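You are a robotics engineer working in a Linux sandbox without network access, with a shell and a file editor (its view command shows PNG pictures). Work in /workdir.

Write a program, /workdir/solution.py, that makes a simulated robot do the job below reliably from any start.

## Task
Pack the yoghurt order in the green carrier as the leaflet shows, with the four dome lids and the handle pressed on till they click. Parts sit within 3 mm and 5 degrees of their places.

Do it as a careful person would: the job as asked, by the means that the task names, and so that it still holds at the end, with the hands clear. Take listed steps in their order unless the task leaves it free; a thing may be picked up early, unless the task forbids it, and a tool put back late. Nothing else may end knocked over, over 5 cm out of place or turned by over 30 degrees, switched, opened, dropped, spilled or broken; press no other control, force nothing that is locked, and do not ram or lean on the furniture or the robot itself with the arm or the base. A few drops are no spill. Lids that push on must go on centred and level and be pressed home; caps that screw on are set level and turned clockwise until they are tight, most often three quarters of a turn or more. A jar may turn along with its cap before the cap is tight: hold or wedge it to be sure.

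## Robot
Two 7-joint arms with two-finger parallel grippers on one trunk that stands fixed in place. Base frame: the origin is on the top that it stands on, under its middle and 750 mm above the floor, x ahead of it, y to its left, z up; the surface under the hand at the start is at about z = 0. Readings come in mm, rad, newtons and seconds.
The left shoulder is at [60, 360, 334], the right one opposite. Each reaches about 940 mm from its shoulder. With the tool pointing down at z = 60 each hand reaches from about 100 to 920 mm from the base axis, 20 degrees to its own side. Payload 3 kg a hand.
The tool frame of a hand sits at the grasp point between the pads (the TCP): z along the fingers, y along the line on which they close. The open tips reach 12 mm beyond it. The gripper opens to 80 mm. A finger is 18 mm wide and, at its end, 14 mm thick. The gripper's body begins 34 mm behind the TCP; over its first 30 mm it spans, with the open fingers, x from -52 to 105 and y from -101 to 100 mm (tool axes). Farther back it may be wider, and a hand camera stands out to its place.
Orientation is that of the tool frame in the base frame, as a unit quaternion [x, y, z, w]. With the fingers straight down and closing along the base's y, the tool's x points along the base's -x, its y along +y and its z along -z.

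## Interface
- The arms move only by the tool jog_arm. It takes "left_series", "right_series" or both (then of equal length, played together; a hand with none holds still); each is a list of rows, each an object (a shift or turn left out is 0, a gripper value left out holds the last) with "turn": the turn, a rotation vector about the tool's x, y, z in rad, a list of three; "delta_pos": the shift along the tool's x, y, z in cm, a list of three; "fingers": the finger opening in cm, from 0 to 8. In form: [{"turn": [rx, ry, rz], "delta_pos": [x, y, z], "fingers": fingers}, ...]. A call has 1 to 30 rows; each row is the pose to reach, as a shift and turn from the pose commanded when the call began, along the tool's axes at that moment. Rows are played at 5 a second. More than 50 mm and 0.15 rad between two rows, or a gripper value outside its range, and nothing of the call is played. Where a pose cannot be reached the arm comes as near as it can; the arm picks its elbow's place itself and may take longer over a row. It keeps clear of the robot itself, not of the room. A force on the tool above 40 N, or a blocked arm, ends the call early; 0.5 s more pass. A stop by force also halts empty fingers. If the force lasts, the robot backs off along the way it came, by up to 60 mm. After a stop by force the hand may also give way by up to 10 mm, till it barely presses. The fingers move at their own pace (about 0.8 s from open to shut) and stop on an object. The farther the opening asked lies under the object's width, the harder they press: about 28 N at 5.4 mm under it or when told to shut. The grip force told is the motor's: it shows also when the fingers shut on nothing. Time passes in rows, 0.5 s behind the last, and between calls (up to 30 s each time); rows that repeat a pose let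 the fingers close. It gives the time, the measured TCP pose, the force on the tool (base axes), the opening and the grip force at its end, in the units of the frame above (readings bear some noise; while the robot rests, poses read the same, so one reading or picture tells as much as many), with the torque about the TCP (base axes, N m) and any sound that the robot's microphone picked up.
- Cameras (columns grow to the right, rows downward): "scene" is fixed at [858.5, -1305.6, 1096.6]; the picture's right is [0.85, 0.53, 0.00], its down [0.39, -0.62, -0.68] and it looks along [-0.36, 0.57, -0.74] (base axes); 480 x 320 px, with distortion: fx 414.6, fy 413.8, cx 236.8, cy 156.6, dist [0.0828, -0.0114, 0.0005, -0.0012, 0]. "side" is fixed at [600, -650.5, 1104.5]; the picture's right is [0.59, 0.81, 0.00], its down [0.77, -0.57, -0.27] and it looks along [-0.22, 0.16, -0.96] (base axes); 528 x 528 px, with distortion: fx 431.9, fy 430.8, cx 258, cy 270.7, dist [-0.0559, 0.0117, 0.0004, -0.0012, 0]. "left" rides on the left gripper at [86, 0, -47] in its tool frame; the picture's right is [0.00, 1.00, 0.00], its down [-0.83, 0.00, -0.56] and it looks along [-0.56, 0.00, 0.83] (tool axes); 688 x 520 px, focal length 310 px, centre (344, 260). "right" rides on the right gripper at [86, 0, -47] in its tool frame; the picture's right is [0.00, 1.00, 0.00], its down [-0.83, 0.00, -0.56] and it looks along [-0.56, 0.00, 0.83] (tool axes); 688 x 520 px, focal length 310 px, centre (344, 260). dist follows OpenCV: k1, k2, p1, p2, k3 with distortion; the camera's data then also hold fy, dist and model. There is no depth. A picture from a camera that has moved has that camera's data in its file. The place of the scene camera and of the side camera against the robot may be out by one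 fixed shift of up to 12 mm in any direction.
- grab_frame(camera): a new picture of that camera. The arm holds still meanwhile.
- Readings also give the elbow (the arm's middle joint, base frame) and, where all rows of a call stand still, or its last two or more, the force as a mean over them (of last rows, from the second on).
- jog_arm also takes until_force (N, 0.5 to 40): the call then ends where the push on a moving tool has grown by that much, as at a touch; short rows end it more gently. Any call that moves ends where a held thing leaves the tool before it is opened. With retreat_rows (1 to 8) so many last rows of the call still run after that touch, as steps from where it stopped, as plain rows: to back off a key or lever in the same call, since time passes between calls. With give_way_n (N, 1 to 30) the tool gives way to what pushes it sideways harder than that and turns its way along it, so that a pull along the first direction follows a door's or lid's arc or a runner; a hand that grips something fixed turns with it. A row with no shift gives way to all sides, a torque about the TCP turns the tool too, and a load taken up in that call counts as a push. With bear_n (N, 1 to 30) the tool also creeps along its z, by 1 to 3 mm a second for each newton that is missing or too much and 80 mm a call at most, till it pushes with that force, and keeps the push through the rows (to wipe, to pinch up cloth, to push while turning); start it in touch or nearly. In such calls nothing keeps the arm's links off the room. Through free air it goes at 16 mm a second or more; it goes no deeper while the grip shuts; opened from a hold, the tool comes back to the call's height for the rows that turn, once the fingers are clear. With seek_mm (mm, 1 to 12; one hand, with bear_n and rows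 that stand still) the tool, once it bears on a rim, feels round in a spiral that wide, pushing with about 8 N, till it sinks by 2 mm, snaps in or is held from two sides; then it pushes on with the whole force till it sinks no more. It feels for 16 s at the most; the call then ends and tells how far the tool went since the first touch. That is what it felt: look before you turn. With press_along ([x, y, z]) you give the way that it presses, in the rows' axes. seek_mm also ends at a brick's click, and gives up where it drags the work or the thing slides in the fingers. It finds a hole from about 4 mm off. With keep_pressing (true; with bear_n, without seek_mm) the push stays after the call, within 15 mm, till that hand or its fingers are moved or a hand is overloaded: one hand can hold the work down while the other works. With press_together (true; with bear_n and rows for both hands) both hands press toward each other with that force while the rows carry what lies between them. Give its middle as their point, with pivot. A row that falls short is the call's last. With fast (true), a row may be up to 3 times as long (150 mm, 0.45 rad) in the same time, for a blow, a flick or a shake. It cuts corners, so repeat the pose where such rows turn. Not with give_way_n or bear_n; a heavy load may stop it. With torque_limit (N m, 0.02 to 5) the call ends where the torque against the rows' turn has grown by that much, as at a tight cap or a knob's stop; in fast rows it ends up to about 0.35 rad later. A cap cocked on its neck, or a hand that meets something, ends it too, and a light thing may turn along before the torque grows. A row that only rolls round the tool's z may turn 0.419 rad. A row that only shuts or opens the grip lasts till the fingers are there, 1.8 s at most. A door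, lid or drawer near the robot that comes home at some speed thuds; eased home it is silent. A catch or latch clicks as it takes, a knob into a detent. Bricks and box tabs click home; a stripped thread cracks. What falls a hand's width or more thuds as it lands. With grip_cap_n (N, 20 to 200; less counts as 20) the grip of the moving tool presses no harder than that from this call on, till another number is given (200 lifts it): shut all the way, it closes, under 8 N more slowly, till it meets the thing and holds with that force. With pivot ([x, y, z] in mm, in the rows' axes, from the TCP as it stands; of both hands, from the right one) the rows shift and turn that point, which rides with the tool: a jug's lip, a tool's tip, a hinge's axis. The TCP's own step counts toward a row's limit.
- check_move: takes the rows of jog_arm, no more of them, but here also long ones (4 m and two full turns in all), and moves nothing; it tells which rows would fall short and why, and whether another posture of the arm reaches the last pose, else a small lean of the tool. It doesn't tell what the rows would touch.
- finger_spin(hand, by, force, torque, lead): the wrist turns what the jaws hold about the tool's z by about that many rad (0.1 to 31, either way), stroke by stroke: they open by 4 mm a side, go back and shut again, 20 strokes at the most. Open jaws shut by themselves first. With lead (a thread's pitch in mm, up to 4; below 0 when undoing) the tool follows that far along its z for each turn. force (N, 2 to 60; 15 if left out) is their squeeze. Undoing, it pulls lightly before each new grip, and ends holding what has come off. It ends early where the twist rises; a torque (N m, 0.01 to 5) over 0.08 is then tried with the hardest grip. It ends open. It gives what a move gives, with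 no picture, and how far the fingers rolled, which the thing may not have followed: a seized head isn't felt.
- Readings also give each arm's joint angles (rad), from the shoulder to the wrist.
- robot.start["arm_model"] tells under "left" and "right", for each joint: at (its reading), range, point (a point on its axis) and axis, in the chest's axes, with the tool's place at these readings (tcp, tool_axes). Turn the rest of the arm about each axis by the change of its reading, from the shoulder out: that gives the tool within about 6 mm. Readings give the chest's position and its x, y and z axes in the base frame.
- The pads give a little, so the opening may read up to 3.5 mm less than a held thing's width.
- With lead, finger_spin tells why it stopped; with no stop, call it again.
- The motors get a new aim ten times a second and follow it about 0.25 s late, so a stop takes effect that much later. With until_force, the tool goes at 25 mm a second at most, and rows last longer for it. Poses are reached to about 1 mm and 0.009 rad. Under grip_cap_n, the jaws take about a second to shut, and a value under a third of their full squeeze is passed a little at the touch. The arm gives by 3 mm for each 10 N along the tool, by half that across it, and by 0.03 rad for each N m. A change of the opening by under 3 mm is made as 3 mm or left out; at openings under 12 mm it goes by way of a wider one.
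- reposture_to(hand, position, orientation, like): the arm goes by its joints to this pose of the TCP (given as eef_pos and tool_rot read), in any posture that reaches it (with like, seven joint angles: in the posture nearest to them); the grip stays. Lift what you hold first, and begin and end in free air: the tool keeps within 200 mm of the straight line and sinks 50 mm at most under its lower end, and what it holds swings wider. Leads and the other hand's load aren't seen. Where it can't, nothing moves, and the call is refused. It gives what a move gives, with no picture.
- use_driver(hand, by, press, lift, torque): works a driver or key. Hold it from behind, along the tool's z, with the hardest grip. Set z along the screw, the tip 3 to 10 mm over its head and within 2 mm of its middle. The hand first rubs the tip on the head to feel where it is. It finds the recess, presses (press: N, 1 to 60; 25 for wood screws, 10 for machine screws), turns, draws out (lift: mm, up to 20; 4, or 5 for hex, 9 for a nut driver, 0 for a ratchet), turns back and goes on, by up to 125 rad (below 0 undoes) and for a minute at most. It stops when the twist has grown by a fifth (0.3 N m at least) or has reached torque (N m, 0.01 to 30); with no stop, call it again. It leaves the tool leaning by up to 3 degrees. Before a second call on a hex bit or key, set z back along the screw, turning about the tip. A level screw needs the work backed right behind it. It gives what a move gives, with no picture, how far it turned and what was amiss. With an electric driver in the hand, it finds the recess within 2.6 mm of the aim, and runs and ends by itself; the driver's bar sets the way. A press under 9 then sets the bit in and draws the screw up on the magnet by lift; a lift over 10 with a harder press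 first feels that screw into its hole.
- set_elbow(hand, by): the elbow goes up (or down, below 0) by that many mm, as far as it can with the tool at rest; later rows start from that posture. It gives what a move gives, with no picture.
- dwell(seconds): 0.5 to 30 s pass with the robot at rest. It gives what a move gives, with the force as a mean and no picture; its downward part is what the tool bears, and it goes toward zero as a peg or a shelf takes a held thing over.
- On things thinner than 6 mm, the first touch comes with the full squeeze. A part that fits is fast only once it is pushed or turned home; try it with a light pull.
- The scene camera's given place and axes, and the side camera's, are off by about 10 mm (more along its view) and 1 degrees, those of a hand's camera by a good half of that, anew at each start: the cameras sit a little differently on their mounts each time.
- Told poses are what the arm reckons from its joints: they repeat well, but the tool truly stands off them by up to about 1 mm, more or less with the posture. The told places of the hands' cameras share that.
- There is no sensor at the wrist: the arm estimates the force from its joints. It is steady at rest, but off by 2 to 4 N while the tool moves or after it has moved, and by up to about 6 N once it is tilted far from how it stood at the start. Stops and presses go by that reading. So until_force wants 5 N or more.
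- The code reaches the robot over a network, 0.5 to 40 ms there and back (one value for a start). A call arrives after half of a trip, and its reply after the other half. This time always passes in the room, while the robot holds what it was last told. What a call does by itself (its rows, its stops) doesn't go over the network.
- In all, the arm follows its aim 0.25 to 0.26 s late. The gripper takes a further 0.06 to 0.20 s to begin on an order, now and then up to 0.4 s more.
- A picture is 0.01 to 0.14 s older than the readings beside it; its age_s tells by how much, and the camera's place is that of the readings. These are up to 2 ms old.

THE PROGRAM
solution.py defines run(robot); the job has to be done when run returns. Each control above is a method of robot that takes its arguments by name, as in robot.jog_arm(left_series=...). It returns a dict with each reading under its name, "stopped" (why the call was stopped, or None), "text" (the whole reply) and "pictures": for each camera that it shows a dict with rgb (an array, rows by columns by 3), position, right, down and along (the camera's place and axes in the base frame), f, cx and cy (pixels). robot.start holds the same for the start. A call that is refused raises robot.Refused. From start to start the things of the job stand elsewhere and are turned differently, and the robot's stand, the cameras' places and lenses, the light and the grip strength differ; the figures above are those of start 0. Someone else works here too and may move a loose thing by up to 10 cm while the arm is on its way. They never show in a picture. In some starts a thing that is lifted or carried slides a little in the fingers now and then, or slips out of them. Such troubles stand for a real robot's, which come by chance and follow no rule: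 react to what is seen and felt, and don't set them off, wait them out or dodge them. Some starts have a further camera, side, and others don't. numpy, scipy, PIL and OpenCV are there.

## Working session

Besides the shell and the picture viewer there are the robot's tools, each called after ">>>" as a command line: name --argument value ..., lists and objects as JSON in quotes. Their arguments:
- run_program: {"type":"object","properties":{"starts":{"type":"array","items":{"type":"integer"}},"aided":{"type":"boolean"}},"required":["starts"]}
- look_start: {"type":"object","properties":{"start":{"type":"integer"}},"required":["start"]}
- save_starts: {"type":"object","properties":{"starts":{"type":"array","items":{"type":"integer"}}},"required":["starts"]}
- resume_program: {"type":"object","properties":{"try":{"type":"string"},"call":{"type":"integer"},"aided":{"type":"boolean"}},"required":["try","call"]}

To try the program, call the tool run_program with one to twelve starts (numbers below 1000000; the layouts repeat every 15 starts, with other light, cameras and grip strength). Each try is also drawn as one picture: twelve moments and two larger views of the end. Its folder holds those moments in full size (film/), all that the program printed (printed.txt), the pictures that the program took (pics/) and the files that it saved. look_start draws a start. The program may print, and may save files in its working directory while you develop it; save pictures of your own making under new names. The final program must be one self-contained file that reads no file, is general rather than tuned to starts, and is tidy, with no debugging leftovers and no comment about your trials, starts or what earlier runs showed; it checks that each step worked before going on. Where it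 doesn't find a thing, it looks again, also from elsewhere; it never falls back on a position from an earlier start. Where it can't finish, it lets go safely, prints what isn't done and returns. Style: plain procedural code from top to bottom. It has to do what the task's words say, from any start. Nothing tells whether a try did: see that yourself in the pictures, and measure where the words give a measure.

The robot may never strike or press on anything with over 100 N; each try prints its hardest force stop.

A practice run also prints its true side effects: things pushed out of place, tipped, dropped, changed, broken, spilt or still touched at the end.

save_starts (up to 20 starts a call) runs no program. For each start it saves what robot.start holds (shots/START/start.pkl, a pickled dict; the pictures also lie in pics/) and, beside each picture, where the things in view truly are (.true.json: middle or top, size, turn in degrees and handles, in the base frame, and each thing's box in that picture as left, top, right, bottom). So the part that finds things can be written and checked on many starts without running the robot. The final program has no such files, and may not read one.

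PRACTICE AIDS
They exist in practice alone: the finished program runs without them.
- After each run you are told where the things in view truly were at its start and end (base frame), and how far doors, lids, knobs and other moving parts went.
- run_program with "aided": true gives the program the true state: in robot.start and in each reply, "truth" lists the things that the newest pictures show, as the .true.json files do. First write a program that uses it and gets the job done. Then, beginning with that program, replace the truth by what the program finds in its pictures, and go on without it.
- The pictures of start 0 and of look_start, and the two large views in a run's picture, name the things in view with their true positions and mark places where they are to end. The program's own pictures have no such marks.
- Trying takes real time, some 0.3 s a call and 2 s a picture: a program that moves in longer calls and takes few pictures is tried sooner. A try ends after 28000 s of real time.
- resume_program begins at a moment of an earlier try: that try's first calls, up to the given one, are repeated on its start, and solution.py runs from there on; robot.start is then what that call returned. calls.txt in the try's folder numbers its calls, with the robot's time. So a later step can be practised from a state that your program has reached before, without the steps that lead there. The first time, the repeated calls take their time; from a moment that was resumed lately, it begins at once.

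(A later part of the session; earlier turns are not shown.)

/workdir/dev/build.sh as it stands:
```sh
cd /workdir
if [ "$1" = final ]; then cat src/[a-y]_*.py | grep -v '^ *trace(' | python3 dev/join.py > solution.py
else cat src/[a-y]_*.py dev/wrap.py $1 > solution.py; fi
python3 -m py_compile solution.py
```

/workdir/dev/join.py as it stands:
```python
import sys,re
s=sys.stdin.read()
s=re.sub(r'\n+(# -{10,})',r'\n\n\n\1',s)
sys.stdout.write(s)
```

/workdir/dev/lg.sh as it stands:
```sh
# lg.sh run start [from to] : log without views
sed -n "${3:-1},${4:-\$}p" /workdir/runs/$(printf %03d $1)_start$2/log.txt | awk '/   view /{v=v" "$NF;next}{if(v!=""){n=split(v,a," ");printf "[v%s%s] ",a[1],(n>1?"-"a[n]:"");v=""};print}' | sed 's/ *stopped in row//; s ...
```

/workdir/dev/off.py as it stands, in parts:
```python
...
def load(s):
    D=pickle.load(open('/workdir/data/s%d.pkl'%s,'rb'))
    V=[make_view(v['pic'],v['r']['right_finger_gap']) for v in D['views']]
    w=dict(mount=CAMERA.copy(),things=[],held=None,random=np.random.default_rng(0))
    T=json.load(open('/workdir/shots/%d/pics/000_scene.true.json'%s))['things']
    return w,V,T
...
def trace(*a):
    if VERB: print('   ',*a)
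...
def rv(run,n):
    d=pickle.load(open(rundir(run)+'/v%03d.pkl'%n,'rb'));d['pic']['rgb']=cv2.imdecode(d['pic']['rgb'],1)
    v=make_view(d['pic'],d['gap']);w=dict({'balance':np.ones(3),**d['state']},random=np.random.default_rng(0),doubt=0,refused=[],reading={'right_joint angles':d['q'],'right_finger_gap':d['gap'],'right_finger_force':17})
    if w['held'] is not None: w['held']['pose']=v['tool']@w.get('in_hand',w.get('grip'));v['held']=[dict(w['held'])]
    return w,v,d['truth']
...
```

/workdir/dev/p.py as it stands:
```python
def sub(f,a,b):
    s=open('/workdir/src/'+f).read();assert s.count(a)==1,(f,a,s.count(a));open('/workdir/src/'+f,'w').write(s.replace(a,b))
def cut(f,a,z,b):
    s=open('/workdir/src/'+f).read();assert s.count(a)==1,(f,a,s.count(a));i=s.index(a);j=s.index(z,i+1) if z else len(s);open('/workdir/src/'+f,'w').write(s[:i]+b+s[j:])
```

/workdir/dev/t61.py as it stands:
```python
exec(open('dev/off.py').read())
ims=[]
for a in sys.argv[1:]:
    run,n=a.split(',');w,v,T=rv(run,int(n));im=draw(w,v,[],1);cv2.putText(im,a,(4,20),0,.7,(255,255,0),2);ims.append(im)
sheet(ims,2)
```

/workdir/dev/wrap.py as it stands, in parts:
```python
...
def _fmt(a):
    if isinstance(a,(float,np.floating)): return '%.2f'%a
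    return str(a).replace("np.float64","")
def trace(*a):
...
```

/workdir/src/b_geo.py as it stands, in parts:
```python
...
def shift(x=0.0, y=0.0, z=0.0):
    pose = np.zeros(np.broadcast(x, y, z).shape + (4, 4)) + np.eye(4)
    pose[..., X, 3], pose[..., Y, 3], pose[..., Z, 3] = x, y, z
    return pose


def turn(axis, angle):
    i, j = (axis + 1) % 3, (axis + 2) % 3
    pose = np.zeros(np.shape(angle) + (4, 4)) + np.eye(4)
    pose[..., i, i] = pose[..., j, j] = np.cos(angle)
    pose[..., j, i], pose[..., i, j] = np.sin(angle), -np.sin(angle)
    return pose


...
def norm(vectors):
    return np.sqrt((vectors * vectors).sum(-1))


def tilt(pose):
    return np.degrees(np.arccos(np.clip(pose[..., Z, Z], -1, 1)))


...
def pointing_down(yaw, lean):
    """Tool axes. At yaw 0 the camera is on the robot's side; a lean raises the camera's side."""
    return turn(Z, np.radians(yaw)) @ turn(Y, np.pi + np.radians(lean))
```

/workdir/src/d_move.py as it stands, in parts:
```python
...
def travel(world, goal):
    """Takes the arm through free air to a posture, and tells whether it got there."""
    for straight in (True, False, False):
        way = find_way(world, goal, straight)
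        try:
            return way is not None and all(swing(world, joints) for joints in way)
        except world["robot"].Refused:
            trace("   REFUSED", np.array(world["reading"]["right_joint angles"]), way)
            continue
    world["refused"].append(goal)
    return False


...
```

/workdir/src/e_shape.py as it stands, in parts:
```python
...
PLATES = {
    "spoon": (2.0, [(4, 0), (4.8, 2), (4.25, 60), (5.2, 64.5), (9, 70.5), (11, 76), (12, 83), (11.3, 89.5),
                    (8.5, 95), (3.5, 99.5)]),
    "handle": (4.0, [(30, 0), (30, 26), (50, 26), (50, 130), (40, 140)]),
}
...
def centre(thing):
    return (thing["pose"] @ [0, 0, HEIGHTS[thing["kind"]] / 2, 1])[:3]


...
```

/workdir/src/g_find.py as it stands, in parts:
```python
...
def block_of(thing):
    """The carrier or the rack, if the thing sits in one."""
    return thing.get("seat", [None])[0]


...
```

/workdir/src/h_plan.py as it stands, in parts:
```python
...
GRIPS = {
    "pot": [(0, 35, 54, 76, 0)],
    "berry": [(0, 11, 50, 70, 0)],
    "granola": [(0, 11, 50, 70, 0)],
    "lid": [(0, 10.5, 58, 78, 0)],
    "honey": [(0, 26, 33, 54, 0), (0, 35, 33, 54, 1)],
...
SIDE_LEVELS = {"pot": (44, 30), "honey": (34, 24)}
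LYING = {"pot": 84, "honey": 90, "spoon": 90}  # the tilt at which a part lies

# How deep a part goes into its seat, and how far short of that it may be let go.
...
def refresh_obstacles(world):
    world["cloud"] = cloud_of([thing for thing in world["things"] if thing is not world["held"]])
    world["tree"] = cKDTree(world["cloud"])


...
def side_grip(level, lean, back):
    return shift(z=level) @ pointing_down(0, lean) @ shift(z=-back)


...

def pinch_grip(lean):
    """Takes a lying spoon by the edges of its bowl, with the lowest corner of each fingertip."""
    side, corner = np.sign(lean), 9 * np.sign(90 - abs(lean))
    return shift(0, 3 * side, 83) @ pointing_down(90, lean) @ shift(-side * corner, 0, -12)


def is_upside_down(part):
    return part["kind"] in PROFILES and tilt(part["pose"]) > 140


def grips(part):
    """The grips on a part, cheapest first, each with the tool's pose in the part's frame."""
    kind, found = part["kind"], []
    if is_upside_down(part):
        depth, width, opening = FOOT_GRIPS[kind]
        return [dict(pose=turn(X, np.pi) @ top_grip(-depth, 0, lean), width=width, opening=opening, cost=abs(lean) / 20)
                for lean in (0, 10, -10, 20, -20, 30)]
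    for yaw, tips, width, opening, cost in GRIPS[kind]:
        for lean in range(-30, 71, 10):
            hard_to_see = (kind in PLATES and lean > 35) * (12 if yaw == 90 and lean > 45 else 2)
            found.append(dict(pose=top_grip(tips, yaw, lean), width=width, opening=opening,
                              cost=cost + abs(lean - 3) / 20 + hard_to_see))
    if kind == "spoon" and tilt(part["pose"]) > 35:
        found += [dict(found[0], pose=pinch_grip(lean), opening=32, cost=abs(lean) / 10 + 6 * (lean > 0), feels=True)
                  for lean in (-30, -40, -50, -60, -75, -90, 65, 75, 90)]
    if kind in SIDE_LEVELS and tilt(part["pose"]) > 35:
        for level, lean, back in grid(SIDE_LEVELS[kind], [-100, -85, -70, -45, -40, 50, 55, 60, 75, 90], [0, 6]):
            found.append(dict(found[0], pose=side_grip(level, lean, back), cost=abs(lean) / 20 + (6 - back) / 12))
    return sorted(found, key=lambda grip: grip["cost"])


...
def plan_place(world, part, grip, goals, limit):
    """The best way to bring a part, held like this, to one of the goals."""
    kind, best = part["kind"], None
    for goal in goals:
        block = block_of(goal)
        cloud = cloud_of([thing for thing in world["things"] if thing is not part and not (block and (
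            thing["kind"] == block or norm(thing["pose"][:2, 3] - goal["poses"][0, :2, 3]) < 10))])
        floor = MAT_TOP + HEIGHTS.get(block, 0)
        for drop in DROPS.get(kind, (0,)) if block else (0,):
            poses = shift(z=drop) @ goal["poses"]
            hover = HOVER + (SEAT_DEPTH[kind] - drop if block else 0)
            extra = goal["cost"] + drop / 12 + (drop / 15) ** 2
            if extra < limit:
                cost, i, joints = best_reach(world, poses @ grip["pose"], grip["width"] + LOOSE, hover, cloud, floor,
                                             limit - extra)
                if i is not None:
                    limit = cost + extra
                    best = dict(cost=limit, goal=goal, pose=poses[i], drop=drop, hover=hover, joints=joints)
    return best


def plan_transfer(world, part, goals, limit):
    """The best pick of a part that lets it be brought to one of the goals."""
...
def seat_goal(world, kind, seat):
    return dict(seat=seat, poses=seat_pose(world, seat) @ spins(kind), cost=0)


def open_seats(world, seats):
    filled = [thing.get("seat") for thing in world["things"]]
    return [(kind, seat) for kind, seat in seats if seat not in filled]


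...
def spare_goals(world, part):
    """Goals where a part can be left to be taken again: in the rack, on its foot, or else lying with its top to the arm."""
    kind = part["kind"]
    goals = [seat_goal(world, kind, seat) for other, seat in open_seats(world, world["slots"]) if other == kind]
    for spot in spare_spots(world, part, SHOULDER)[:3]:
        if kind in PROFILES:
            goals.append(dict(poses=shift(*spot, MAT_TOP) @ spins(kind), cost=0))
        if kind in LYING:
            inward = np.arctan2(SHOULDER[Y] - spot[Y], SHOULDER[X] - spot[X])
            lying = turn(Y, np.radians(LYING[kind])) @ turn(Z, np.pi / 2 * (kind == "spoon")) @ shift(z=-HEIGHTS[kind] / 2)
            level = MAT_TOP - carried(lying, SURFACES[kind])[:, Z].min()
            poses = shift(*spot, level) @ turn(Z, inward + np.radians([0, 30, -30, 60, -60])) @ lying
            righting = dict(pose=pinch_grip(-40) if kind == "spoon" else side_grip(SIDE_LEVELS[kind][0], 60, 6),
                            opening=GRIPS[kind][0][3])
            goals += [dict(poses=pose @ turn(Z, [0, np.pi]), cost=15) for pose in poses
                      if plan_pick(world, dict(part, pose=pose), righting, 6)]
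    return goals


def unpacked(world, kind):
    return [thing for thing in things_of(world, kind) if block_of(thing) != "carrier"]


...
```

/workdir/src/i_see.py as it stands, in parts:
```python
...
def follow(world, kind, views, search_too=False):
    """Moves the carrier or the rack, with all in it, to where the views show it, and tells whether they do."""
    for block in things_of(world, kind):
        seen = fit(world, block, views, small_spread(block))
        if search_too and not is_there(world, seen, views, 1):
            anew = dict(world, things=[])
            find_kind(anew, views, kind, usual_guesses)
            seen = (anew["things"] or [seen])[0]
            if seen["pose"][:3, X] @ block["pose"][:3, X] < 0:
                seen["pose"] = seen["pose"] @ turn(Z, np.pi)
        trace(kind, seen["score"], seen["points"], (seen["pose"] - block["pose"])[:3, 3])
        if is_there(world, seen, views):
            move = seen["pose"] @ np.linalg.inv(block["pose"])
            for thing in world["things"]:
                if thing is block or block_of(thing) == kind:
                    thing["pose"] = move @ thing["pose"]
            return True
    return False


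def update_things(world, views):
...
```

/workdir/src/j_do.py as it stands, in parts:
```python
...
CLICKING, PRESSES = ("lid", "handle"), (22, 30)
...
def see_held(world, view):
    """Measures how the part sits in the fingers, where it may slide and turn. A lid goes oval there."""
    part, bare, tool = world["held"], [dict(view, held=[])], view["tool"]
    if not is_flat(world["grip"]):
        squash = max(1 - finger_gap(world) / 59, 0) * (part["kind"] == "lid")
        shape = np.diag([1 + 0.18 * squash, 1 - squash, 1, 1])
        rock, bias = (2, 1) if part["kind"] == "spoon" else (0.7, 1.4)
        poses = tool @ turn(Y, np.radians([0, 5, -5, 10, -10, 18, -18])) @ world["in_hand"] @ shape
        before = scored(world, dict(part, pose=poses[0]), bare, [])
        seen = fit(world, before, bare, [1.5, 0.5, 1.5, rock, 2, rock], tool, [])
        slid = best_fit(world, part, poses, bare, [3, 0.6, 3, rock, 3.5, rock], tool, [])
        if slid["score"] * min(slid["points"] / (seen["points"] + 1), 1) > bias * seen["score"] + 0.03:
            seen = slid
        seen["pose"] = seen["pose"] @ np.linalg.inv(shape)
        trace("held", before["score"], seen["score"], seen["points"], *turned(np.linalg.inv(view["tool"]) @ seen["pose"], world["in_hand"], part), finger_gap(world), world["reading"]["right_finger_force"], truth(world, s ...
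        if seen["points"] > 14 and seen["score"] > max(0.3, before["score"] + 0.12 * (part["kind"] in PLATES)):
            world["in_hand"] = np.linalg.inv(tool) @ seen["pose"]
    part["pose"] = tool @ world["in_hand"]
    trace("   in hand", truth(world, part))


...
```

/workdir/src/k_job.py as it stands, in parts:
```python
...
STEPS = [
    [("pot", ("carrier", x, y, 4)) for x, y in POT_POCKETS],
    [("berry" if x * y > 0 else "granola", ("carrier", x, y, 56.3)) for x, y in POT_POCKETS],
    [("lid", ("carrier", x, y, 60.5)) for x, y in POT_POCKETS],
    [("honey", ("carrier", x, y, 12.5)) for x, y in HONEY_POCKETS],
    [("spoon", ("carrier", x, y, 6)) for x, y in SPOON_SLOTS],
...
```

View /workdir/pics/m.png

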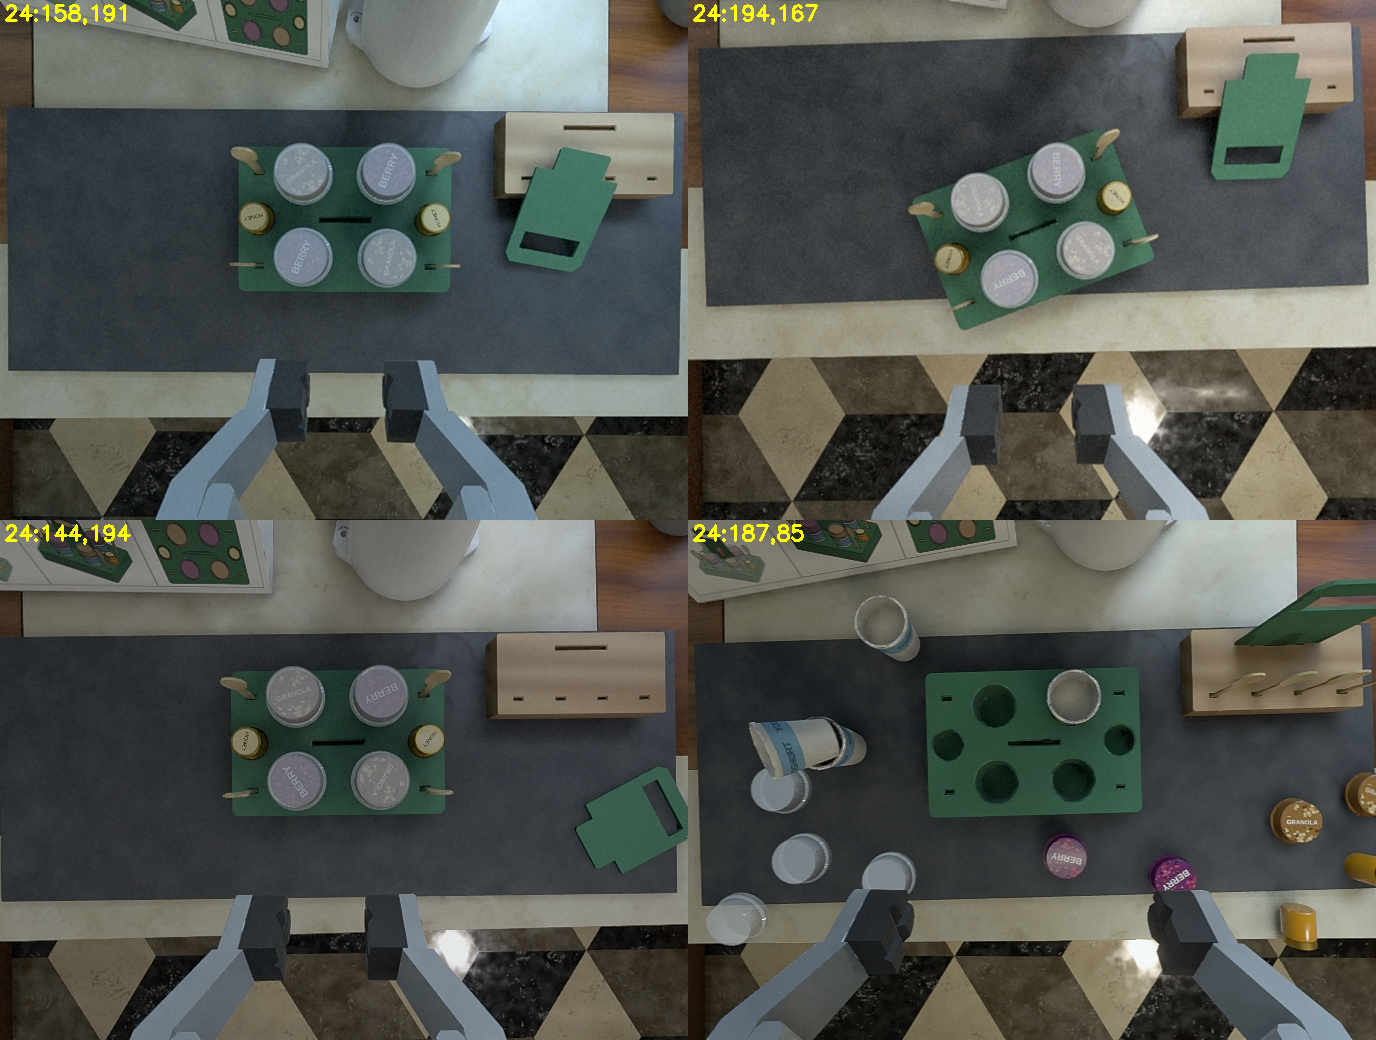

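```bash
cd /workdir; for s in 158 194 144; do echo "== $s"; awk '/DROP handle/{p=1} p' runs/024_start$s/log.txt | grep -v " view \| rack \|carrier" | sed 's/  */ /g' | cut -c1-200 | head -7; done; for s in 178 183 160; do echo "== $s"; awk '/DROP spoon/{p=1} p' runs/024_start$s/log.txt | grep -v " view \| rack \|carrier" | sed 's/  */ /g; s/np.float64//g' | cut -c1-170 | head -$([ $s = 178 ] && echo 6 || echo 32); done; cat dev/t60.py
```

```text
== 158
 942.9 c520 DROP handle [ 214.6 -183.6 213.6] [ 228.8 -205.7 222.1]
 942.9 c520 LOST 19.70 0.00 [ 228.8 -205.7 222.1]
 966.9 c535 cands handle [(0.64, 295, -191, 33, 107), (0.64, 295, -191, 33, 107), (0.64, 295, -191, 33, 107), (0.64, 295, -191, 33, 107), (0.64, 295, -191, 33, 107)]
 966.9 c535 no plan handle
 979.0 c541 no plan handle
 988.0 c547 no plan handle
 998.6 c553 no plan handle
== 194
 777.6 c450 DROP handle [ 188.9 -162.3 209.3] [ 216.8 -175.1 217.6]
 777.6 c450 LOST 19.70 0.10 [ 216.8 -175.1 217.6]
 805.3 c463 cands handle [(0.62, 271, -166, 34, 109), (0.62, 271, -166, 34, 109), (0.62, 271, -166, 34, 109), (0.62, 271, -166, 34, 109), (0.62, 271, -166, 34, 109), (0.62, 271, -166, 34, 109), (0.62,
 805.3 c463 no plan handle
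 817.5 c469 no plan handle
 829.2 c477 no plan handle
 839.1 c483 no plan handle
== 144
 926.7 c517 DROP handle [ 251.7 -206.1 219. ] [ 267.8 -231.2 225.6]
 926.7 c517 LOST 19.70 0.10 [ 267.8 -231.2 225.6]
 943.2 c533 cands handle [(0.7, 423, -73, 9, 90), (0.7, 423, -73, 9, 90)]
 943.2 c533 no plan handle
 954.7 c539 no plan handle
 961.7 c545 no plan handle
 969.2 c551 no plan handle
== 178
1091.2 c654 DROP spoon [ 357.8 -296. 207.1] [ 399.4 -359.2 227.3]
1091.2 c654 LOST 38.90 0.10 [ 399.4 -359.2 227.3]
1106.3 c668 cands spoon [(0.69, 382, -291, 10, 90), (0.69, 382, -291, 10, 90), (0.69, 382, -291, 10, 90), (0.69, 382, -291, 10, 90), (0.69, 382, -291, 10, 90)]
1106.3 c668 no plan spoon
1118.8 c674 no plan spoon
1125.6 c680 no plan spoon
== 183
 685.6 c380 DROP spoon [ 350.9 -224.9 189.7] [ 360.7 -295. 203.9]
 685.6 c380 LOST 18.20 0.10 [ 360.7 -295. 203.9]
 702.5 c393 cands spoon [(0.84, 379, -277, 10, 90), (0.84, 379, -277, 10, 90), (0.84, 379, -277, 10, 90), (0.84, 379, -277, 10, 90), (0.84, 379, -277, 10, 90), (0.84, 379
 702.5 c393 PLAN spoon (101, -55) [ 379.2 -276.8 9.6] 90.39 cost 15.18 lean -60.00 w 23 feels drop 16 False
 715.4 c396 see 0.84 174 [0. 0.1 1.7] 91.51 err [0.2 0.3 2.3] tilt 90
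 717.1 c398 see 0.82 170 [ 0.1 -0.1 0.1] 91.77 err [0.4 0.2 2.4] tilt 90
 721.4 c400 ! stopped in row 9 FORCE None [ 2.4 0.5 -3.4] 
 721.4 c400 felt -4.84 [-0.1, 0.1, 4.0]
 723.0 c401 gripped 22.80 17.40
 724.5 c402 lifted 22.80 18.30
 724.5 c403 held 0.41 0.76 144 [-0.4 0.4 -0. ] [ 0. 0.5 -0.3] 22.80 18.30 err [-0. -0.1 2.4] tilt 90 
 724.5 c403 in hand err [-0. -0.1 2.4] tilt 90
 724.5 c403 bring ((4.3), 16, array([ 0.5, 0.2, 0.2, 2.3, 0.5, 1.6, -2.8]))
 731.1 c405 bring ((3.8), 16, array([ 0.5, 0.2, 0.2, 2.3, 0.5, 1.6, -2.8]))
 731.8 c407 held 0.66 0.71 145 [-1.4 0. 1.4] [ 0.7 -1.4 0.2] 22.80 17.90 err [-0.1 -0.5 1.2] tilt 2 
 731.8 c407 in hand err [ 1.9 -0.5 0.7] tilt 2
 735.4 c409 held 0.66 0.71 145 [-1.4 0. 1.4] [ 0.8 -1.3 0.3] 22.80 18.80 err [-0.3 -0.2 1.2] tilt 2 
 735.4 c409 in hand err [ 1.6 -0.2 0.7] tilt 2
 739.1 c411 SLIP spoon [282.7 -81.6 108. ] 0.00
 739.1 c411 ! stopped in row 8 (right hand): the held thing left the tool None [ 0.5 0.1 -0.2] 
 739.1 c411 inserted -0.36 [-0.9, 0.1, 4.4] 0.00
 740.4 c413 LOST 0.00 15.70 [282.1 -81.4 130.5]
 792.8 c450 no plan spoon
 861.3 c486 no plan spoon
 891.0 c497 cands spoon [(0.71, 264, 165, 8, 90)]
 891.0 c497 PLAN spoon (101, -55) [ 268.6 -231. 62.6] 0.31 cost 27.98 lean 70.00 w 23 drop 16 True
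 902.1 c500 see 0.58 118 [ 0. -0.1 0. ] 0.89 err [0.3 0.6 0.7] tilt 0
 903.8 c502 see 0.58 117 [-0.1 0. 0.1] 0.89 err [0.2 0.7 0.9] tilt 0
 907.3 c504 gripped 22.80 18.50
 909.0 c505 lifted 22.80 18.80
 909.0 c506 held 0.48 0.62 110 [-1.2 0.2 0.6] [-0.6 0. -0.1] 22.80 18.80 err [ 0.3 0.9 -0.3] tilt 1 
 909.0 c506 in hand err [ 0.3 0.9 -0.3] tilt 1
== 160
 798.1 c470 DROP spoon [ 297.4 -132. 180.2] [ 328.2 -175.9 189.5]
 798.1 c470 LOST 17.90 0.00 [ 328.2 -175.9 189.5]
 811.4 c482 cands spoon [(0.72, 335, -159, 10, 90), (0.72, 335, -159, 10, 90)]
 811.4 c482 PLAN spoon (101, -55) [ 334.5 -158.9 10.5] 90.31 cost 13.49 lean -50.00 w 23 feels drop 8 True
 823.9 c486 see 0.76 174 [-0.2 0.6 3.6] 92.58 err [ 0.3 -0.2 5. ] tilt 90
 825.5 c488 see 0.76 173 [ 0.5 -0.6 -0.3] 93.82 err [ 0.8 -0.8 4.7] tilt 90
 829.6 c490 ! stopped in row 8 FORCE None [ 2.4 -0.3 -3.2] 
 829.6 c490 felt -5.00 [0.8, -2.1, 0.0]
 831.1 c491 gripped 23.00 17.20
 832.6 c492 lifted 23.00 16.80
 832.6 c493 held 0.10 0.67 125 [-0.1 -3.4 -0.7] [ 3.9 1.4 -5.4] 23.00 16.80 err [ 0.6 -0.4 4.1] tilt 90 
 832.6 c493 in hand err [ 0.6 -0.4 4.1] tilt 90
 832.6 c493 bring ((10.0), 16, array([ 1.3, -0.5, -0.9, 2.9, -1. , 1.5, -3.3]))
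 843.6 c497 held 0.39 0.59 128 [-3.3 0. 2.4] [ 0.1 -1.9 -0.1] 23.00 16.90 err [0. 0.4 0.6] tilt 5 
 843.6 c497 in hand err [0. 0.4 0.6] tilt 5
 846.7 c499 held 0.57 0.57 129 [-0.1 -0. 0.1] [ 0.3 -0.2 0.2] 23.00 17.30 err [0.1 0.3 1. ] tilt 4 
 846.7 c499 in hand err [0.2 0.5 1. ] tilt 4
 849.2 c501 ! stopped in row 4 FORCE None [-9.7 1.5 -7.6] 
 849.2 c501 inserted 12.41 [2.1, 2.7, 1.9] 23.00
 850.2 c503 held 0.45 0.57 128 [-0.2 -0.2 0.1] [ 0.5 -0.2 -0. ] 23.00 16.80 err [ 0.2 -0. 0.7] tilt 3 
 850.2 c503 in hand err [ 0.2 -0. 0.7] tilt 3
 853.4 c505 inserted -0.33 [0.1, 2.5, 1.3] 23.00
 858.0 c508 confirm 0.57 131 [ 0.4 -2.3 0.4] 0.06 err [-0. 1.9 0.7] tilt 2
 858.0 c508 PLAN spoon (101, 55) [ 257.2 -142.7 62.9] 0.94 cost 12.41 lean 40.00 w 23 drop 16 True
 865.9 c511 see 0.27 125 [ 0.1 0. -0.1] 0.72 err [-0.2 0.5 1.3] tilt 0
 867.7 c513 see 0.30 132 [ 0.2 -0.1 -0.2] 0.48 err [0.1 0.2 1. ] tilt 0
 871.3 c515 gripped 23.00 20.80
 873.0 c516 lifted 23.00 20.40
 873.0 c517 held 0.41 0.47 100 [ 0.4 0. -0.5] [-0.3 -0.4 0.8] 23.00 20.40 err [-0.6 0. 1.5] tilt 0 
 873.0 c517 in hand err [-0.6 -0. 0.8] tilt 0
 873.0 c517 bring ((4.7), 16, array([-1.5, -0.4, 0.7, 2.8, 0.8, 1.3, 0.3]))
 878.5 c520 held 0.58 0.64 100 [ 1.2 -0. -0.9] [ 0. -0.4 0.6] 23.00 19.60 err [-0. 1.2 2.2] tilt 1 
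exec(open('dev/off.py').read())
VERB=True
for a in sys.argv[1:]:
    run,n,kind=a.split(',');n=int(n);w,_,T=rv(run,n+2);V=[rv(run,n+i)[1] for i in range(3)];refresh_obstacles(w);t0=time.time()
    w.setdefault('slots',[(t['kind'],t['seat']) for t in rv(run,25)[0]['things'] if block_of(t)=='rack'])
    n0=len(w['things']);find_kind(w,[unexplained(w,v) for v in V],kind,dropped_guesses);refresh_obstacles(w);new=w['things'][n0:]
    print(a,[(centre(t),int(tilt(t['pose'])),round(t['score'],2),t.get('seat')) for t in new],'%.0f s'%(time.time()-t0))
    for t in new:
      if 'seat' in t: continue
      for clear in (0,1):
        if clear:
            if kind!='spoon': continue
            w['things']=[o for o in w['things'] if o is t or o['kind']!='spoon'];refresh_obstacles(w)
        step=[s for s in STEPS if s[0][0]==kind][0];o=[]
        for k,seat in open_seats(w,step)+[(kind,None)]:
            p=plan_transfer(w,t,[seat_goal(w,kind,seat)] if seat else spare_goals(w,t),55)
            if p:
                z=p['grip']['pose'][:3,2];o.append('%.0f l%.0f%s d%d %s'%(p['cost'],np.degrees(np.arctan2(-z[1]-z[0],-z[2])),'F'*('feels' in p['grip']),p['place']['drop'],block_of(p['place']['goal'])))
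            else: o.append('-')
        print('    ',clear,o,'%.0f s'%(time.time()-t0))
```

```bash
cd /workdir; export OMP_NUM_THREADS=1; python3 - <<'E'
exec(open('/workdir/dev/p.py').read())
cut('h_plan.py','def pinch_grip(lean):','def is_upside_down','''def pinch_grip(x, level, lean):
    """Takes a lying flat part by its edges, with the lowest corner of each fingertip."""
    side, corner = np.sign(lean), 9 * np.sign(90 - abs(lean))
    return shift(x, 3 * side, level) @ pointing_down(90, lean) @ shift(-side * corner, 0, -12)


''')
sub('h_plan.py','''LYING = {"pot": 84, "honey": 90, "spoon": 90}  # the tilt at which a part lies
''','''LYING = {"pot": 84, "honey": 90, "spoon": 90, "handle": 90}  # the tilt at which a part lies

# Where a lying flat part may be pinched, and its width there: the spoon's bowl and the handle's side bars.
PINCHES = {"spoon": [(0, 83, 23)], "handle": [(43, 111, 14), (-43, 111, 14)]}
''')
cut('h_plan.py','    if kind == "spoon" and tilt(part["pose"]) > 35:','    if kind in SIDE_LEVELS and','''    if kind in PINCHES and tilt(part["pose"]) > 35:
        found += [dict(pose=pinch_grip(x, level, lean), width=width, opening=width + 10, feels=True,
                       cost=abs(lean) / 10 + 6 * (lean > 0))
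                  for x, level, width in PINCHES[kind] for lean in (-30, -40, -50, -65, -90, 65, 90)]
''')
sub('h_plan.py','''turn(Z, np.pi / 2 * (kind == "spoon"))''','''turn(Z, np.pi / 2 * (kind in PLATES))''')
sub('h_plan.py','''            righting = dict(pose=pinch_grip(-40) if kind == "spoon" else side_grip(SIDE_LEVELS[kind][0], 60, 6),
                            opening=GRIPS[kind][0][3])
''','''            righting = dict(pose=pinch_grip(*PINCHES[kind][0][:2], -40) if kind in PLATES
                            else side_grip(SIDE_LEVELS[kind][0], 60, 6), opening=GRIPS[kind][0][3])
''')
sub('h_plan.py','''        block = block_of(goal)
''','''        block = block_of(goal)
        if block == "carrier" and kind in CLICKING and "feels" in grip:
            continue
''')
sub('j_do.py','(2, 1) if part["kind"] == "spoon" else','(2, 1) if part["kind"] in PLATES else')
E
cat > dev/t75.py <<'E'
# plans for loose flat parts in a recorded state: run:start,view,kind
exec(open('dev/off.py').read())
for a in sys.argv[1:]:
    run,n,kind=a.split(',');w,_,T=rv(run,int(n));refresh_obstacles(w);t0=time.time()
    for t in unpacked(w,kind):
        if 'seat' in t: continue
        step=[s for s in STEPS if s[0][0]==kind][0];o=[]
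        for k,seat in open_seats(w,step)[:1]+[(kind,None)]:
            p=plan_transfer(w,t,[seat_goal(w,kind,seat)] if seat else spare_goals(w,t),55)
            if p:
                z=p['grip']['pose'][:3,2];o.append('%.0f l%.0f%s d%d %s %s'%(p['cost'],np.degrees(np.arctan2(-z[1]-z[0],-z[2])),'F'*('feels' in p['grip']),p['place']['drop'],block_of(p['place']['goal']),p['joints']))
            else: o.append('-')
        print(a,centre(t),t['pose'][:3,2],o,'%.0f s'%(time.time()-t0))
E
python3 dev/t75.py 24:158,191,handle 24:194,167,handle 24:144,194,handle 24:178,240,spoon; cat dev/res.py; cat dev/x4.py; for s in 158 194 144; do grep -B3 -m1 "cands handle \[(0.[0-9]*, [0-9]*, -[0-9]*, \(33\|34\|9\)," runs/024_start$s/log.txt | cut -c1-60; done
```

```text
24:158,191,handle [ 295.53 -190.44   33.08] [ 0.94 -0.18 -0.3 ] ['-', '7 l-50F d0 rack [0.05 0.44 0.33 2.28 0.33 1.36 0.39]'] 0 s
24:194,167,handle [ 270.82 -165.93   33.35] [ 0.94  0.02 -0.34] ['-', '7 l-50F d0 rack [-0.4   0.68  0.88  2.28  0.01  1.34  0.6 ]'] 0 s
24:144,194,handle [423.06 -73.35  10.15] [-0.46  0.89 -0.  ] ['-', '6 l-40F d0 rack [ 1.01  0.56 -0.04  2.01 -0.79  1.21 -0.54]'] 0 s
24:178,240,spoon [ 381.68 -290.64   13.72] [ 0.64 -0.77  0.01] ['-', '-'] 0 s
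def _run(robot):
    import os
    run,n=RESUME
    d=_pk.load(open('/workdir/runs/%s/v%03d.pkl'%(run,n),'rb'))
    world=dict({'balance':np.ones(3),**d['state']},robot=robot,reading=robot.start,random=np.random.default_rng(0))
    if 'right_eef_pos' not in robot.start: world['reading']=robot.dwell(seconds=0.5)
    world['aim']=tool_pose(world);refresh_obstacles(world);_G['world']=world
    resumed(world)
    left = [kind for step in STEPS for kind, _ in open_seats(world, step)]
    print("Not packed: " + ", ".join(left) if left else "The order is packed.")
def resumed(world): pack(world)
RESUME=('012_start8',68)
def resumed(world):
    world['slots']=[(t['kind'],t['seat']) for t in world['things'] if block_of(t)=='rack']
    look_again(world,[398,-434,170],'lid')
    L=[t for t in things_of(world,'lid') if is_upside_down(t)]
    trace('UPSIDE',[(centre(t),tilt(t['pose'])) for t in L])
    for t in unpacked(world,'lid'):
        if not is_upside_down(t): t['seat']=('carrier',0,0,0,0)
    kind,seat=open_seats(world,STEPS[2])[0]
    for i in range(4):
        if open_seats(world,[(kind,seat)]): transfer(world,kind,seat)
 956.9 c531 rack 0.73 216 [-0.8  0.1 -0. ]
 963.6 c533    view 171
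 966.9 c535    view 172
 966.9 c535 cands handle [(0.64, 295, -191, 33, 107), (0.64,
 795.2 c459 rack 0.69 219 [ 0.5 -0.5  0.4]
 801.9 c461    view 150
 805.3 c463    view 151
 805.3 c463 cands handle [(0.62, 271, -166, 34, 109), (0.62,
 938.9 c529 rack 0.86 214 [ 0.3 -0.1  0.3]
 941.4 c531    view 174
 943.2 c533    view 175
 943.2 c533 cands handle [(0.7, 423, -73, 9, 90), (0.7, 423,
```

```bash
cd /workdir; python3 - <<'E'
s=open('dev/res.py').read()
s=s.replace("""    run,n=RESUME
    d=_pk.load(open('/workdir/runs/%s/v%03d.pkl'%(run,n),'rb'))
""","""    D=[_pk.load(open('/workdir/runs/%s/v%03d.pkl'%r,'rb')) for r in RESUME]
    d=min(D,key=lambda d:norm(np.array(d['q'])-robot.start['right_joint angles']))
""").replace("random=np.random.default_rng(0))","random=np.random.default_rng(0),vain_searches=0)")
open('dev/res.py','w').write(s)
E
echo "RESUME=[('024_start158',191),('024_start194',167),('024_start144',194)]" > /tmp/r.py; cat dev/res.py /tmp/r.py > /tmp/x.py; sh dev/build.sh /tmp/x.py; for s in 158 194 144; do tail -2 runs/024_start$s/calls.txt; done
```

```text
575 1026.4 s reposture_to
576 1026.4 s grab_frame
499 866.1 s reposture_to
500 866.1 s grab_frame
570 993.8 s reposture_to
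571 993.8 s grab_frame
```

>>> resume_program --try "024_start158" --call 575 --aided true

```text
start 158: the program ran to its end; ended at 1310 s after 184 calls; force stops 0; side effects: none; picture: runs/025_start158/film.png
truly, at the start (base frame, mm): pot carrier middle [308.0, -452.0, 25.0], turned 90.0 degrees; yoghurt pot middle [175.0, -676.0, 38.0], turned -43.0 degrees; granola tub middle [500.0, -165.0, 19.0], turned 173.0 degrees; birch spoon middle [258.0, -237.0, 62.0], turned 90.0 degrees; yoghurt pot middle [250.0, -880.0, 38.0], turned -115.0 degrees; berry tub middle [507.0, -395.0, 18.0], turned 138.0 degrees; birch spoon middle [257.0, -187.0, 62.0], turned 90.0 degrees; yoghurt pot middle [367.0, -625.0, 38.0], turned -179.0 degrees; granola tub middle [372.0, -272.0, 19.0], turned -114.0 degrees; birch spoon middle [257.0, -137.0, 62.0], turned 90.0 degrees; yoghurt pot middle [302.0, -790.0, 38.0], turned -7.0 degrees; berry tub middle [332.0, -54.0, 19.0], turned -142.0 degrees; birch spoon middle [257.0, -87.0, 62.0], turned 90.0 degrees; honey portion middle [467.0, -58.0, 31.0], turned 73.0 degrees; honey portion middle [483.0, -317.0, 31.0], turned -159.0 degrees; dome lid middle [443.0, -744.0, 20.0], turned 46.0 degrees
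truly, at the end (base frame, mm): pot carrier middle [308.0, -451.0, 25.0], turned 90.0 degrees; yoghurt pot middle [264.0, -497.0, 42.0], turned -13.0 degrees; granola tub middle [265.0, -496.0, 75.0], turned 128.0 degrees; birch spoon middle [362.0, -552.0, 64.0], turned 90.0 degrees; yoghurt pot middle [353.0, -405.0, 42.0], turned -50.0 degrees; berry tub middle [353.0, -496.0, 75.0], turned 157.0 degrees; birch spoon middle [253.0, -350.0, 64.0], turned 90.0 degrees; yoghurt pot middle [353.0, -496.0, 42.0], turned -150.0 degrees; granola tub middle [353.0, -405.0, 75.0], turned 169.0 degrees; birch spoon middle [363.0, -349.0, 64.0], turned 90.0 degrees; yoghurt pot middle [263.0, -407.0, 42.0], turned -11.0 degrees; berry tub middle [263.0, -407.0, 75.0], turned 158.0 degrees; birch spoon middle [253.0, -552.0, 64.0], turned -90.0 degrees; honey portion middle [309.0, -552.0, 43.0], turned -77.0 degrees; honey portion middle [308.0, -351.0, 43.0], turned -158.0 degrees; dome lid middle [263.0, -407.0, 80.0], turned 48.0 degrees
The order is packed.
t 1310 real 785 views 58 elbow -39
```

```bash
cd /workdir; W=175 sh dev/lg.sh 25 158 | grep -v "rack 0\|carrier 0\|in hand" | head -90
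```

```text
1026.4 c0 PLAN handle (0, 0) [295.5 -190.4 33.1] 107.56 cost 6.67 lean -50.00 w 14 feels drop 0 False
[v0] 1029.4 c3 see 0.75 106 [0.1 -0.1 0. ] 107.45 
[v1] 1031.2 c5 see 0.73 106 [-0.2 -0. 0. ] 107.43 
1035.8 c7 ! 10 FORCE None [1.4 0.3 -1.4] 
1035.8 c7 felt -7.14 [-2.0, 1.1, 1.3]
1037.3 c8 gripped 13.30 19.60
1039.1 c9 lifted 13.30 19.90
[v2] 1039.1 c10 held 0.25 0.60 94 [-0.6 0.9 0.1] [-0.2 -0.2 -0.2] 13.30 19.90 
1039.1 c10 bring ((1.1), 0, array([0.1, -0.3, 0.4, 2.8, 0.4, 1.5, -3. ]))
1045.7 c12 bring ((0.6), 0, array([0.1, -0.3, 0.4, 2.8, 0.4, 1.5, -3. ]))
[v3] 1046.4 c14 held 0.53 0.68 90 [-0. 0.1 0.6] [0.2 -0. 0.1] 13.30 19.70 
1049.0 c15 REFUSED [0.1 -0.5 0.4 2.7 0.4 1.7 -2.9] [array([0.6, -0.3, -0. , 2.7, 0.3, 1.3, 0.4])]
[v4-6] 1059.0 c22 bring ((1.2), 0, array([0.2, -0.3, 0.3, 2.8, 0.4, 1.5, -2.9]))
1059.0 c22 REFUSED [0.9 -0.7 -0.4 2.9 0.1 1.1 0.9] [array([0.2, -0.3, 0.3, 2.8, 0.4, 1.5, -2.9])]
[v7] 1065.8 c25 held 0.59 0.66 91 [-0. 0.1 0.2] [-0.1 -0.1 0.1] 13.30 20.10 
1068.4 c26 REFUSED [0.2 -0.5 0.2 2.7 0.4 1.7 -2.9] [array([0.5, -0.4, 0.1, 2.7, 0.4, 1.3, 0.4])]
[v8-10] 1081.1 c33 bring ((0.9), 0, array([0.2, -0.3, 0.3, 2.8, 0.4, 1.5, -2.9]))
[v11] 1083.2 c35 held 0.48 0.67 94 [-0. 0.1 0.3] [-0.3 -0.2 -0. ] 13.30 19.90 
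1085.9 c36 REFUSED [0.2 -0.5 0.2 2.7 0.4 1.7 -2.9] [array([0.6, -0.3, 0. , 2.6, 0.3, 1.4, 0.3])]
[v12-14] 1094.9 c43 bring ((1.1), 0, array([0.2, -0.3, 0.2, 2.8, 0.4, 1.5, -2.9]))
1094.9 c43 REFUSED [0.8 -0.6 -0.2 2.9 0.2 1.2 0.7] [array([0.2, -0.3, 0.2, 2.8, 0.4, 1.5, -2.9])]
1102.1 c45 bring ((0.6), 0, array([0.2, -0.3, 0.2, 2.8, 0.4, 1.5, -2.9]))
[v15] 1102.8 c47 held 0.58 0.65 93 [0.1 0.1 0.1] [-0.1 -0. 0.1] 13.30 20.10 
1105.3 c48 REFUSED [0.3 -0.5 0.2 2.7 0.4 1.7 -2.9] [array([0.5, -0.3, 0. , 2.7, 0.3, 1.3, 0.4])]
[v16-18] 1115.2 c55 bring ((1.2), 0, array([0.2, -0.3, 0.2, 2.8, 0.4, 1.5, -2.9]))
1115.2 c55 REFUSED [0.9 -0.7 -0.4 2.9 0.1 1.1 0.9] [array([0.2, -0.3, 0.2, 2.8, 0.4, 1.5, -2.9])]
1117.1 c56 REFUSED [0.8 -0.6 -0.2 2.8 0.1 1.3 0.3] [array([0.9, -0.7, -0.2, 2.8, 0.1, 1.3, 0.3]), array([0.2, -0.3, 0.2, 2.8, 0.4, 1.5, -2.9])]
[v19] 1122.8 c59 held 0.26 0.68 102 [-1.5 0.4 2.4] [-0.6 -2.7 -0.1] 13.30 19.80 
1125.5 c60 REFUSED [0.3 -0.5 0.2 2.7 0.4 1.7 -2.9] [array([0.5, -0.5, -0.1, 2.8, 0.4, 1.3, 0.6])]
1138.4 c67 bring ((1.2), 0, array([0.2, -0.4, 0.3, 2.8, 0.4, 1.5, -2.9]))
[v23] 1140.6 c69 held 0.64 0.71 102 [0. 0.1 0.1] [-0.2 -0.2 -0.1] 13.30 19.80 
1143.2 c70 REFUSED [0.2 -0.5 0.2 2.7 0.4 1.7 -2.9] [array([0.5, -0.4, -0.1, 2.8, 0.4, 1.3, 0.6])]
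[v24-26] 1156.2 c77 bring ((1.2), 0, array([0.2, -0.4, 0.3, 2.8, 0.4, 1.5, -2.9]))
1158.5 c78 bring ((1.0), 0, array([0.2, -0.4, 0.3, 2.8, 0.4, 1.5, -2.9]))
[v27] 1159.3 c80 held 0.53 0.67 102 [-0.1 0.1 0.3] [-0.2 -0.3 -0.1] 13.30 20.10 
1161.8 c81 REFUSED [0.2 -0.5 0.2 2.7 0.4 1.7 -2.9] [array([0.7, -0.5, -0.2, 2.8, 0.3, 1.2, 0.6])]
1174.9 c88 bring ((1.3), 0, array([0.2, -0.4, 0.3, 2.8, 0.4, 1.5, -2.9]))
[v31] 1177.1 c90 held 0.65 0.69 102 [-0. 0. 0.1] [-0.1 -0.1 -0.1] 13.30 19.90 
1179.6 c91 REFUSED [0.2 -0.5 0.2 2.7 0.4 1.7 -2.9] [array([0.7, -0.2, -0. , 2.6, 0.2, 1.4, 0.3])]
[v32-34] 1188.7 c98 bring ((1.6), 0, array([0.2, -0.4, 0.3, 2.8, 0.4, 1.5, -2.9]))
1188.7 c98 REFUSED [0.6 -0.5 -0.4 2.9 0.4 1.2 0.7] [array([0.2, -0.4, 0.3, 2.8, 0.4, 1.5, -2.9])]
1189.7 c99 REFUSED [0.6 -0.5 -0.4 2.8 0.4 1.3 0.6] [array([0.6, -0.5, -0.4, 2.8, 0.4, 1.3, 0.6]), array([0.2, -0.4, 0.3, 2.8, 0.4, 1.5, -2.9])]
[v35] 1196.0 c102 held 0.55 0.69 102 [-0.2 0. 0.3] [-0.1 -0.2 -0. ] 13.30 20.10 
1198.4 c103 REFUSED [0.2 -0.5 0.2 2.7 0.4 1.7 -2.9] [array([0.5, -0.3, 0. , 2.7, 0.3, 1.3, 0.4])]
[v36-38] 1216.9 c111 ! 25 FORCE None [22.3 0.5 -48.1] 
1216.9 c111 LOST 13.30 20.00 [239.6 -177. 53. ]
[v42-43] 1229.3 c123 cands handle [(0.65, 185, -203, 40, 89), (0.65, 185, -203, 40, 89), (0.65, 185, -203, 40, 89)]
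1229.3 c123 PLAN handle (0, 0) [185. -202.5 39.6] 89.65 cost 11.40 lean -40.00 w 14 feels drop 0 False
[v44] 1240.5 c126 see 0.73 99 [0.4 0.5 0.2] 89.68 
[v45] 1242.2 c128 see 0.74 101 [-0.1 -0.3 -0.1] 89.93 
1246.2 c130 ! 8 FORCE None [3.1 0.6 -3.4] 
1246.2 c130 felt -4.48 [-3.5, 1.9, -0.4]
1247.8 c131 gripped 13.30 20.60
1249.5 c132 lifted 13.30 20.60
[v46] 1249.5 c133 held 0.25 0.65 93 [-0.2 0.8 -0.5] [-0. -0.1 0.1] 13.30 20.60 
1249.5 c133 bring ((3.9), 0, array([0.5, -0.5, 0.1, 2.9, 0.3, 1.4, -2.8]))
1256.2 c135 bring ((3.7), 0, array([0.5, -0.5, 0.1, 2.9, 0.3, 1.4, -2.8]))
[v47] 1257.0 c137 held 0.65 0.68 92 [-0.1 0. -0.1] [0. 0.2 -0.1] 12.90 19.90 
[v48] 1260.2 c139 held 0.66 0.69 93 [-0.1 0. -0. ] [0. 0.1 -0.1] 12.90 19.90 
1264.6 c141 inserted 0.11 [-2.7, 1.1, 0.3] 13.30
1269.7 c144 confirm 0.74 102 [-0.4 1.4 -0.4] 0.49 
1278.0 c150 PLAN handle (0, 0) [195.1 -162.7 81.8] 0.37 cost 8.77 lean 40.00 w 4 drop 0 True
1281.6 c153 see 0.69 48 [-0. -0. 0.] 0.38 
1283.4 c155 see 0.66 48 [-0. -0. 0.] 0.34 
1287.6 c157 gripped 3.70 21.30
1289.3 c158 lifted 3.70 20.90
1289.3 c159 bring ((2.5), 0, array([-1.5, -0.6, 0.8, 2.8, 0.8, 1.6, 0.3]))
1301.2 c165 inserted 2.66 [-1.0, 1.2, 2.4] 3.70
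1303.7 c166 ! 10 FORCE snap [8. 0.4 -11. ] 
1303.7 c166 pressed 22 -0.44 [-1.2, 0.2, -1.6] 3.70
```

```bash
cd /workdir; export OMP_NUM_THREADS=1; grep " rack " runs/025_start158/log.txt | cut -c1-80 | sed -n '1,8p;24,32p'; python3 dev/t61.py 25:158,3 25:158,47
```

```text
1046.4 c14 rack 0.00 0 [0. 0. 0.]
1065.8 c25 rack 0.00 0 [0. 0. 0.]
1083.2 c35 rack 0.00 0 [0. 0. 0.]
1102.8 c47 rack 0.00 0 [0. 0. 0.]
1122.8 c59 rack 0.00 0 [0. 0. 0.]
1140.6 c69 rack 0.00 0 [0. 0. 0.]
1159.3 c80 rack 0.00 0 [0. 0. 0.]
1177.1 c90 rack 0.00 0 [0. 0. 0.]
```

View /workdir/pics/m.png

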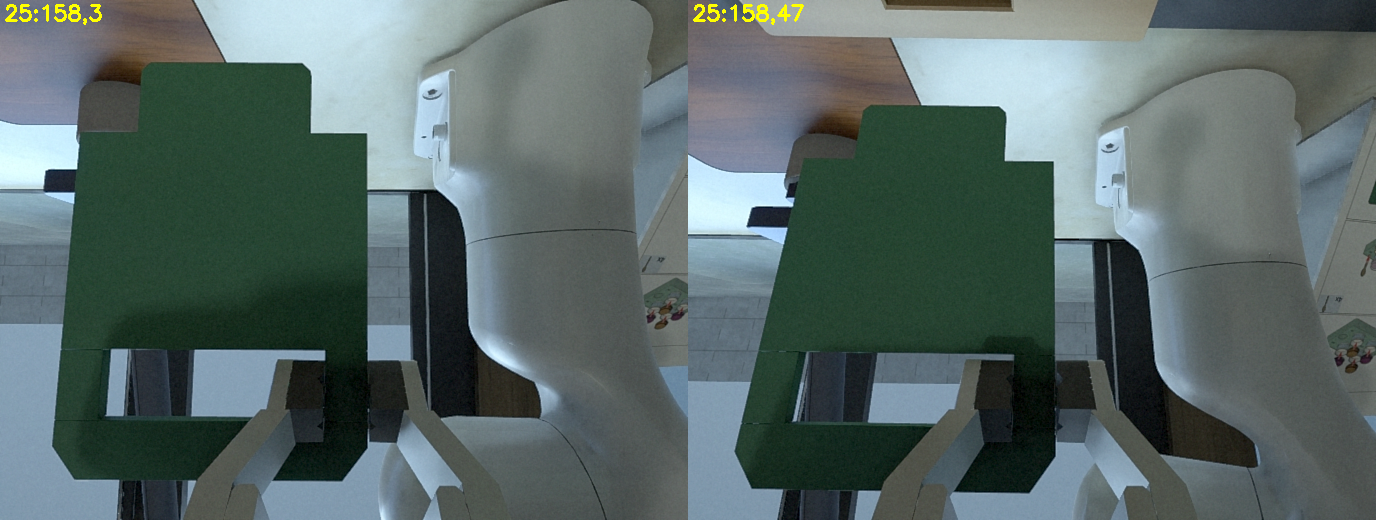

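```bash
cd /workdir; python3 - <<'E'
exec(open('/workdir/dev/p.py').read())
sub('i_see.py','''    """Moves the carrier or the rack, with all in it, to where the views show it, and tells whether they do."""''','''    """Moves the carrier or the rack, with all in it, to where the views show it. False if they show that it is gone."""''')
sub('i_see.py','''                    thing["pose"] = move @ thing["pose"]
            return True
    return False
''','''                    thing["pose"] = move @ thing["pose"]
        elif seen["points"] > 15:
            return False
    return True
''')
sub('d_move.py','''            trace("   REFUSED", np.array(world["reading"]["right_joint angles"]), way)
''','''            trace("   REFUSED", _tb.format_exc().split("Refused")[-1].strip()[:260], np.array(world["reading"]["right_joint angles"]), way)
''')
E
cat dev/res.py /tmp/r.py > /tmp/x.py; sh dev/build.sh /tmp/x.py
```

```text
(no output)
```

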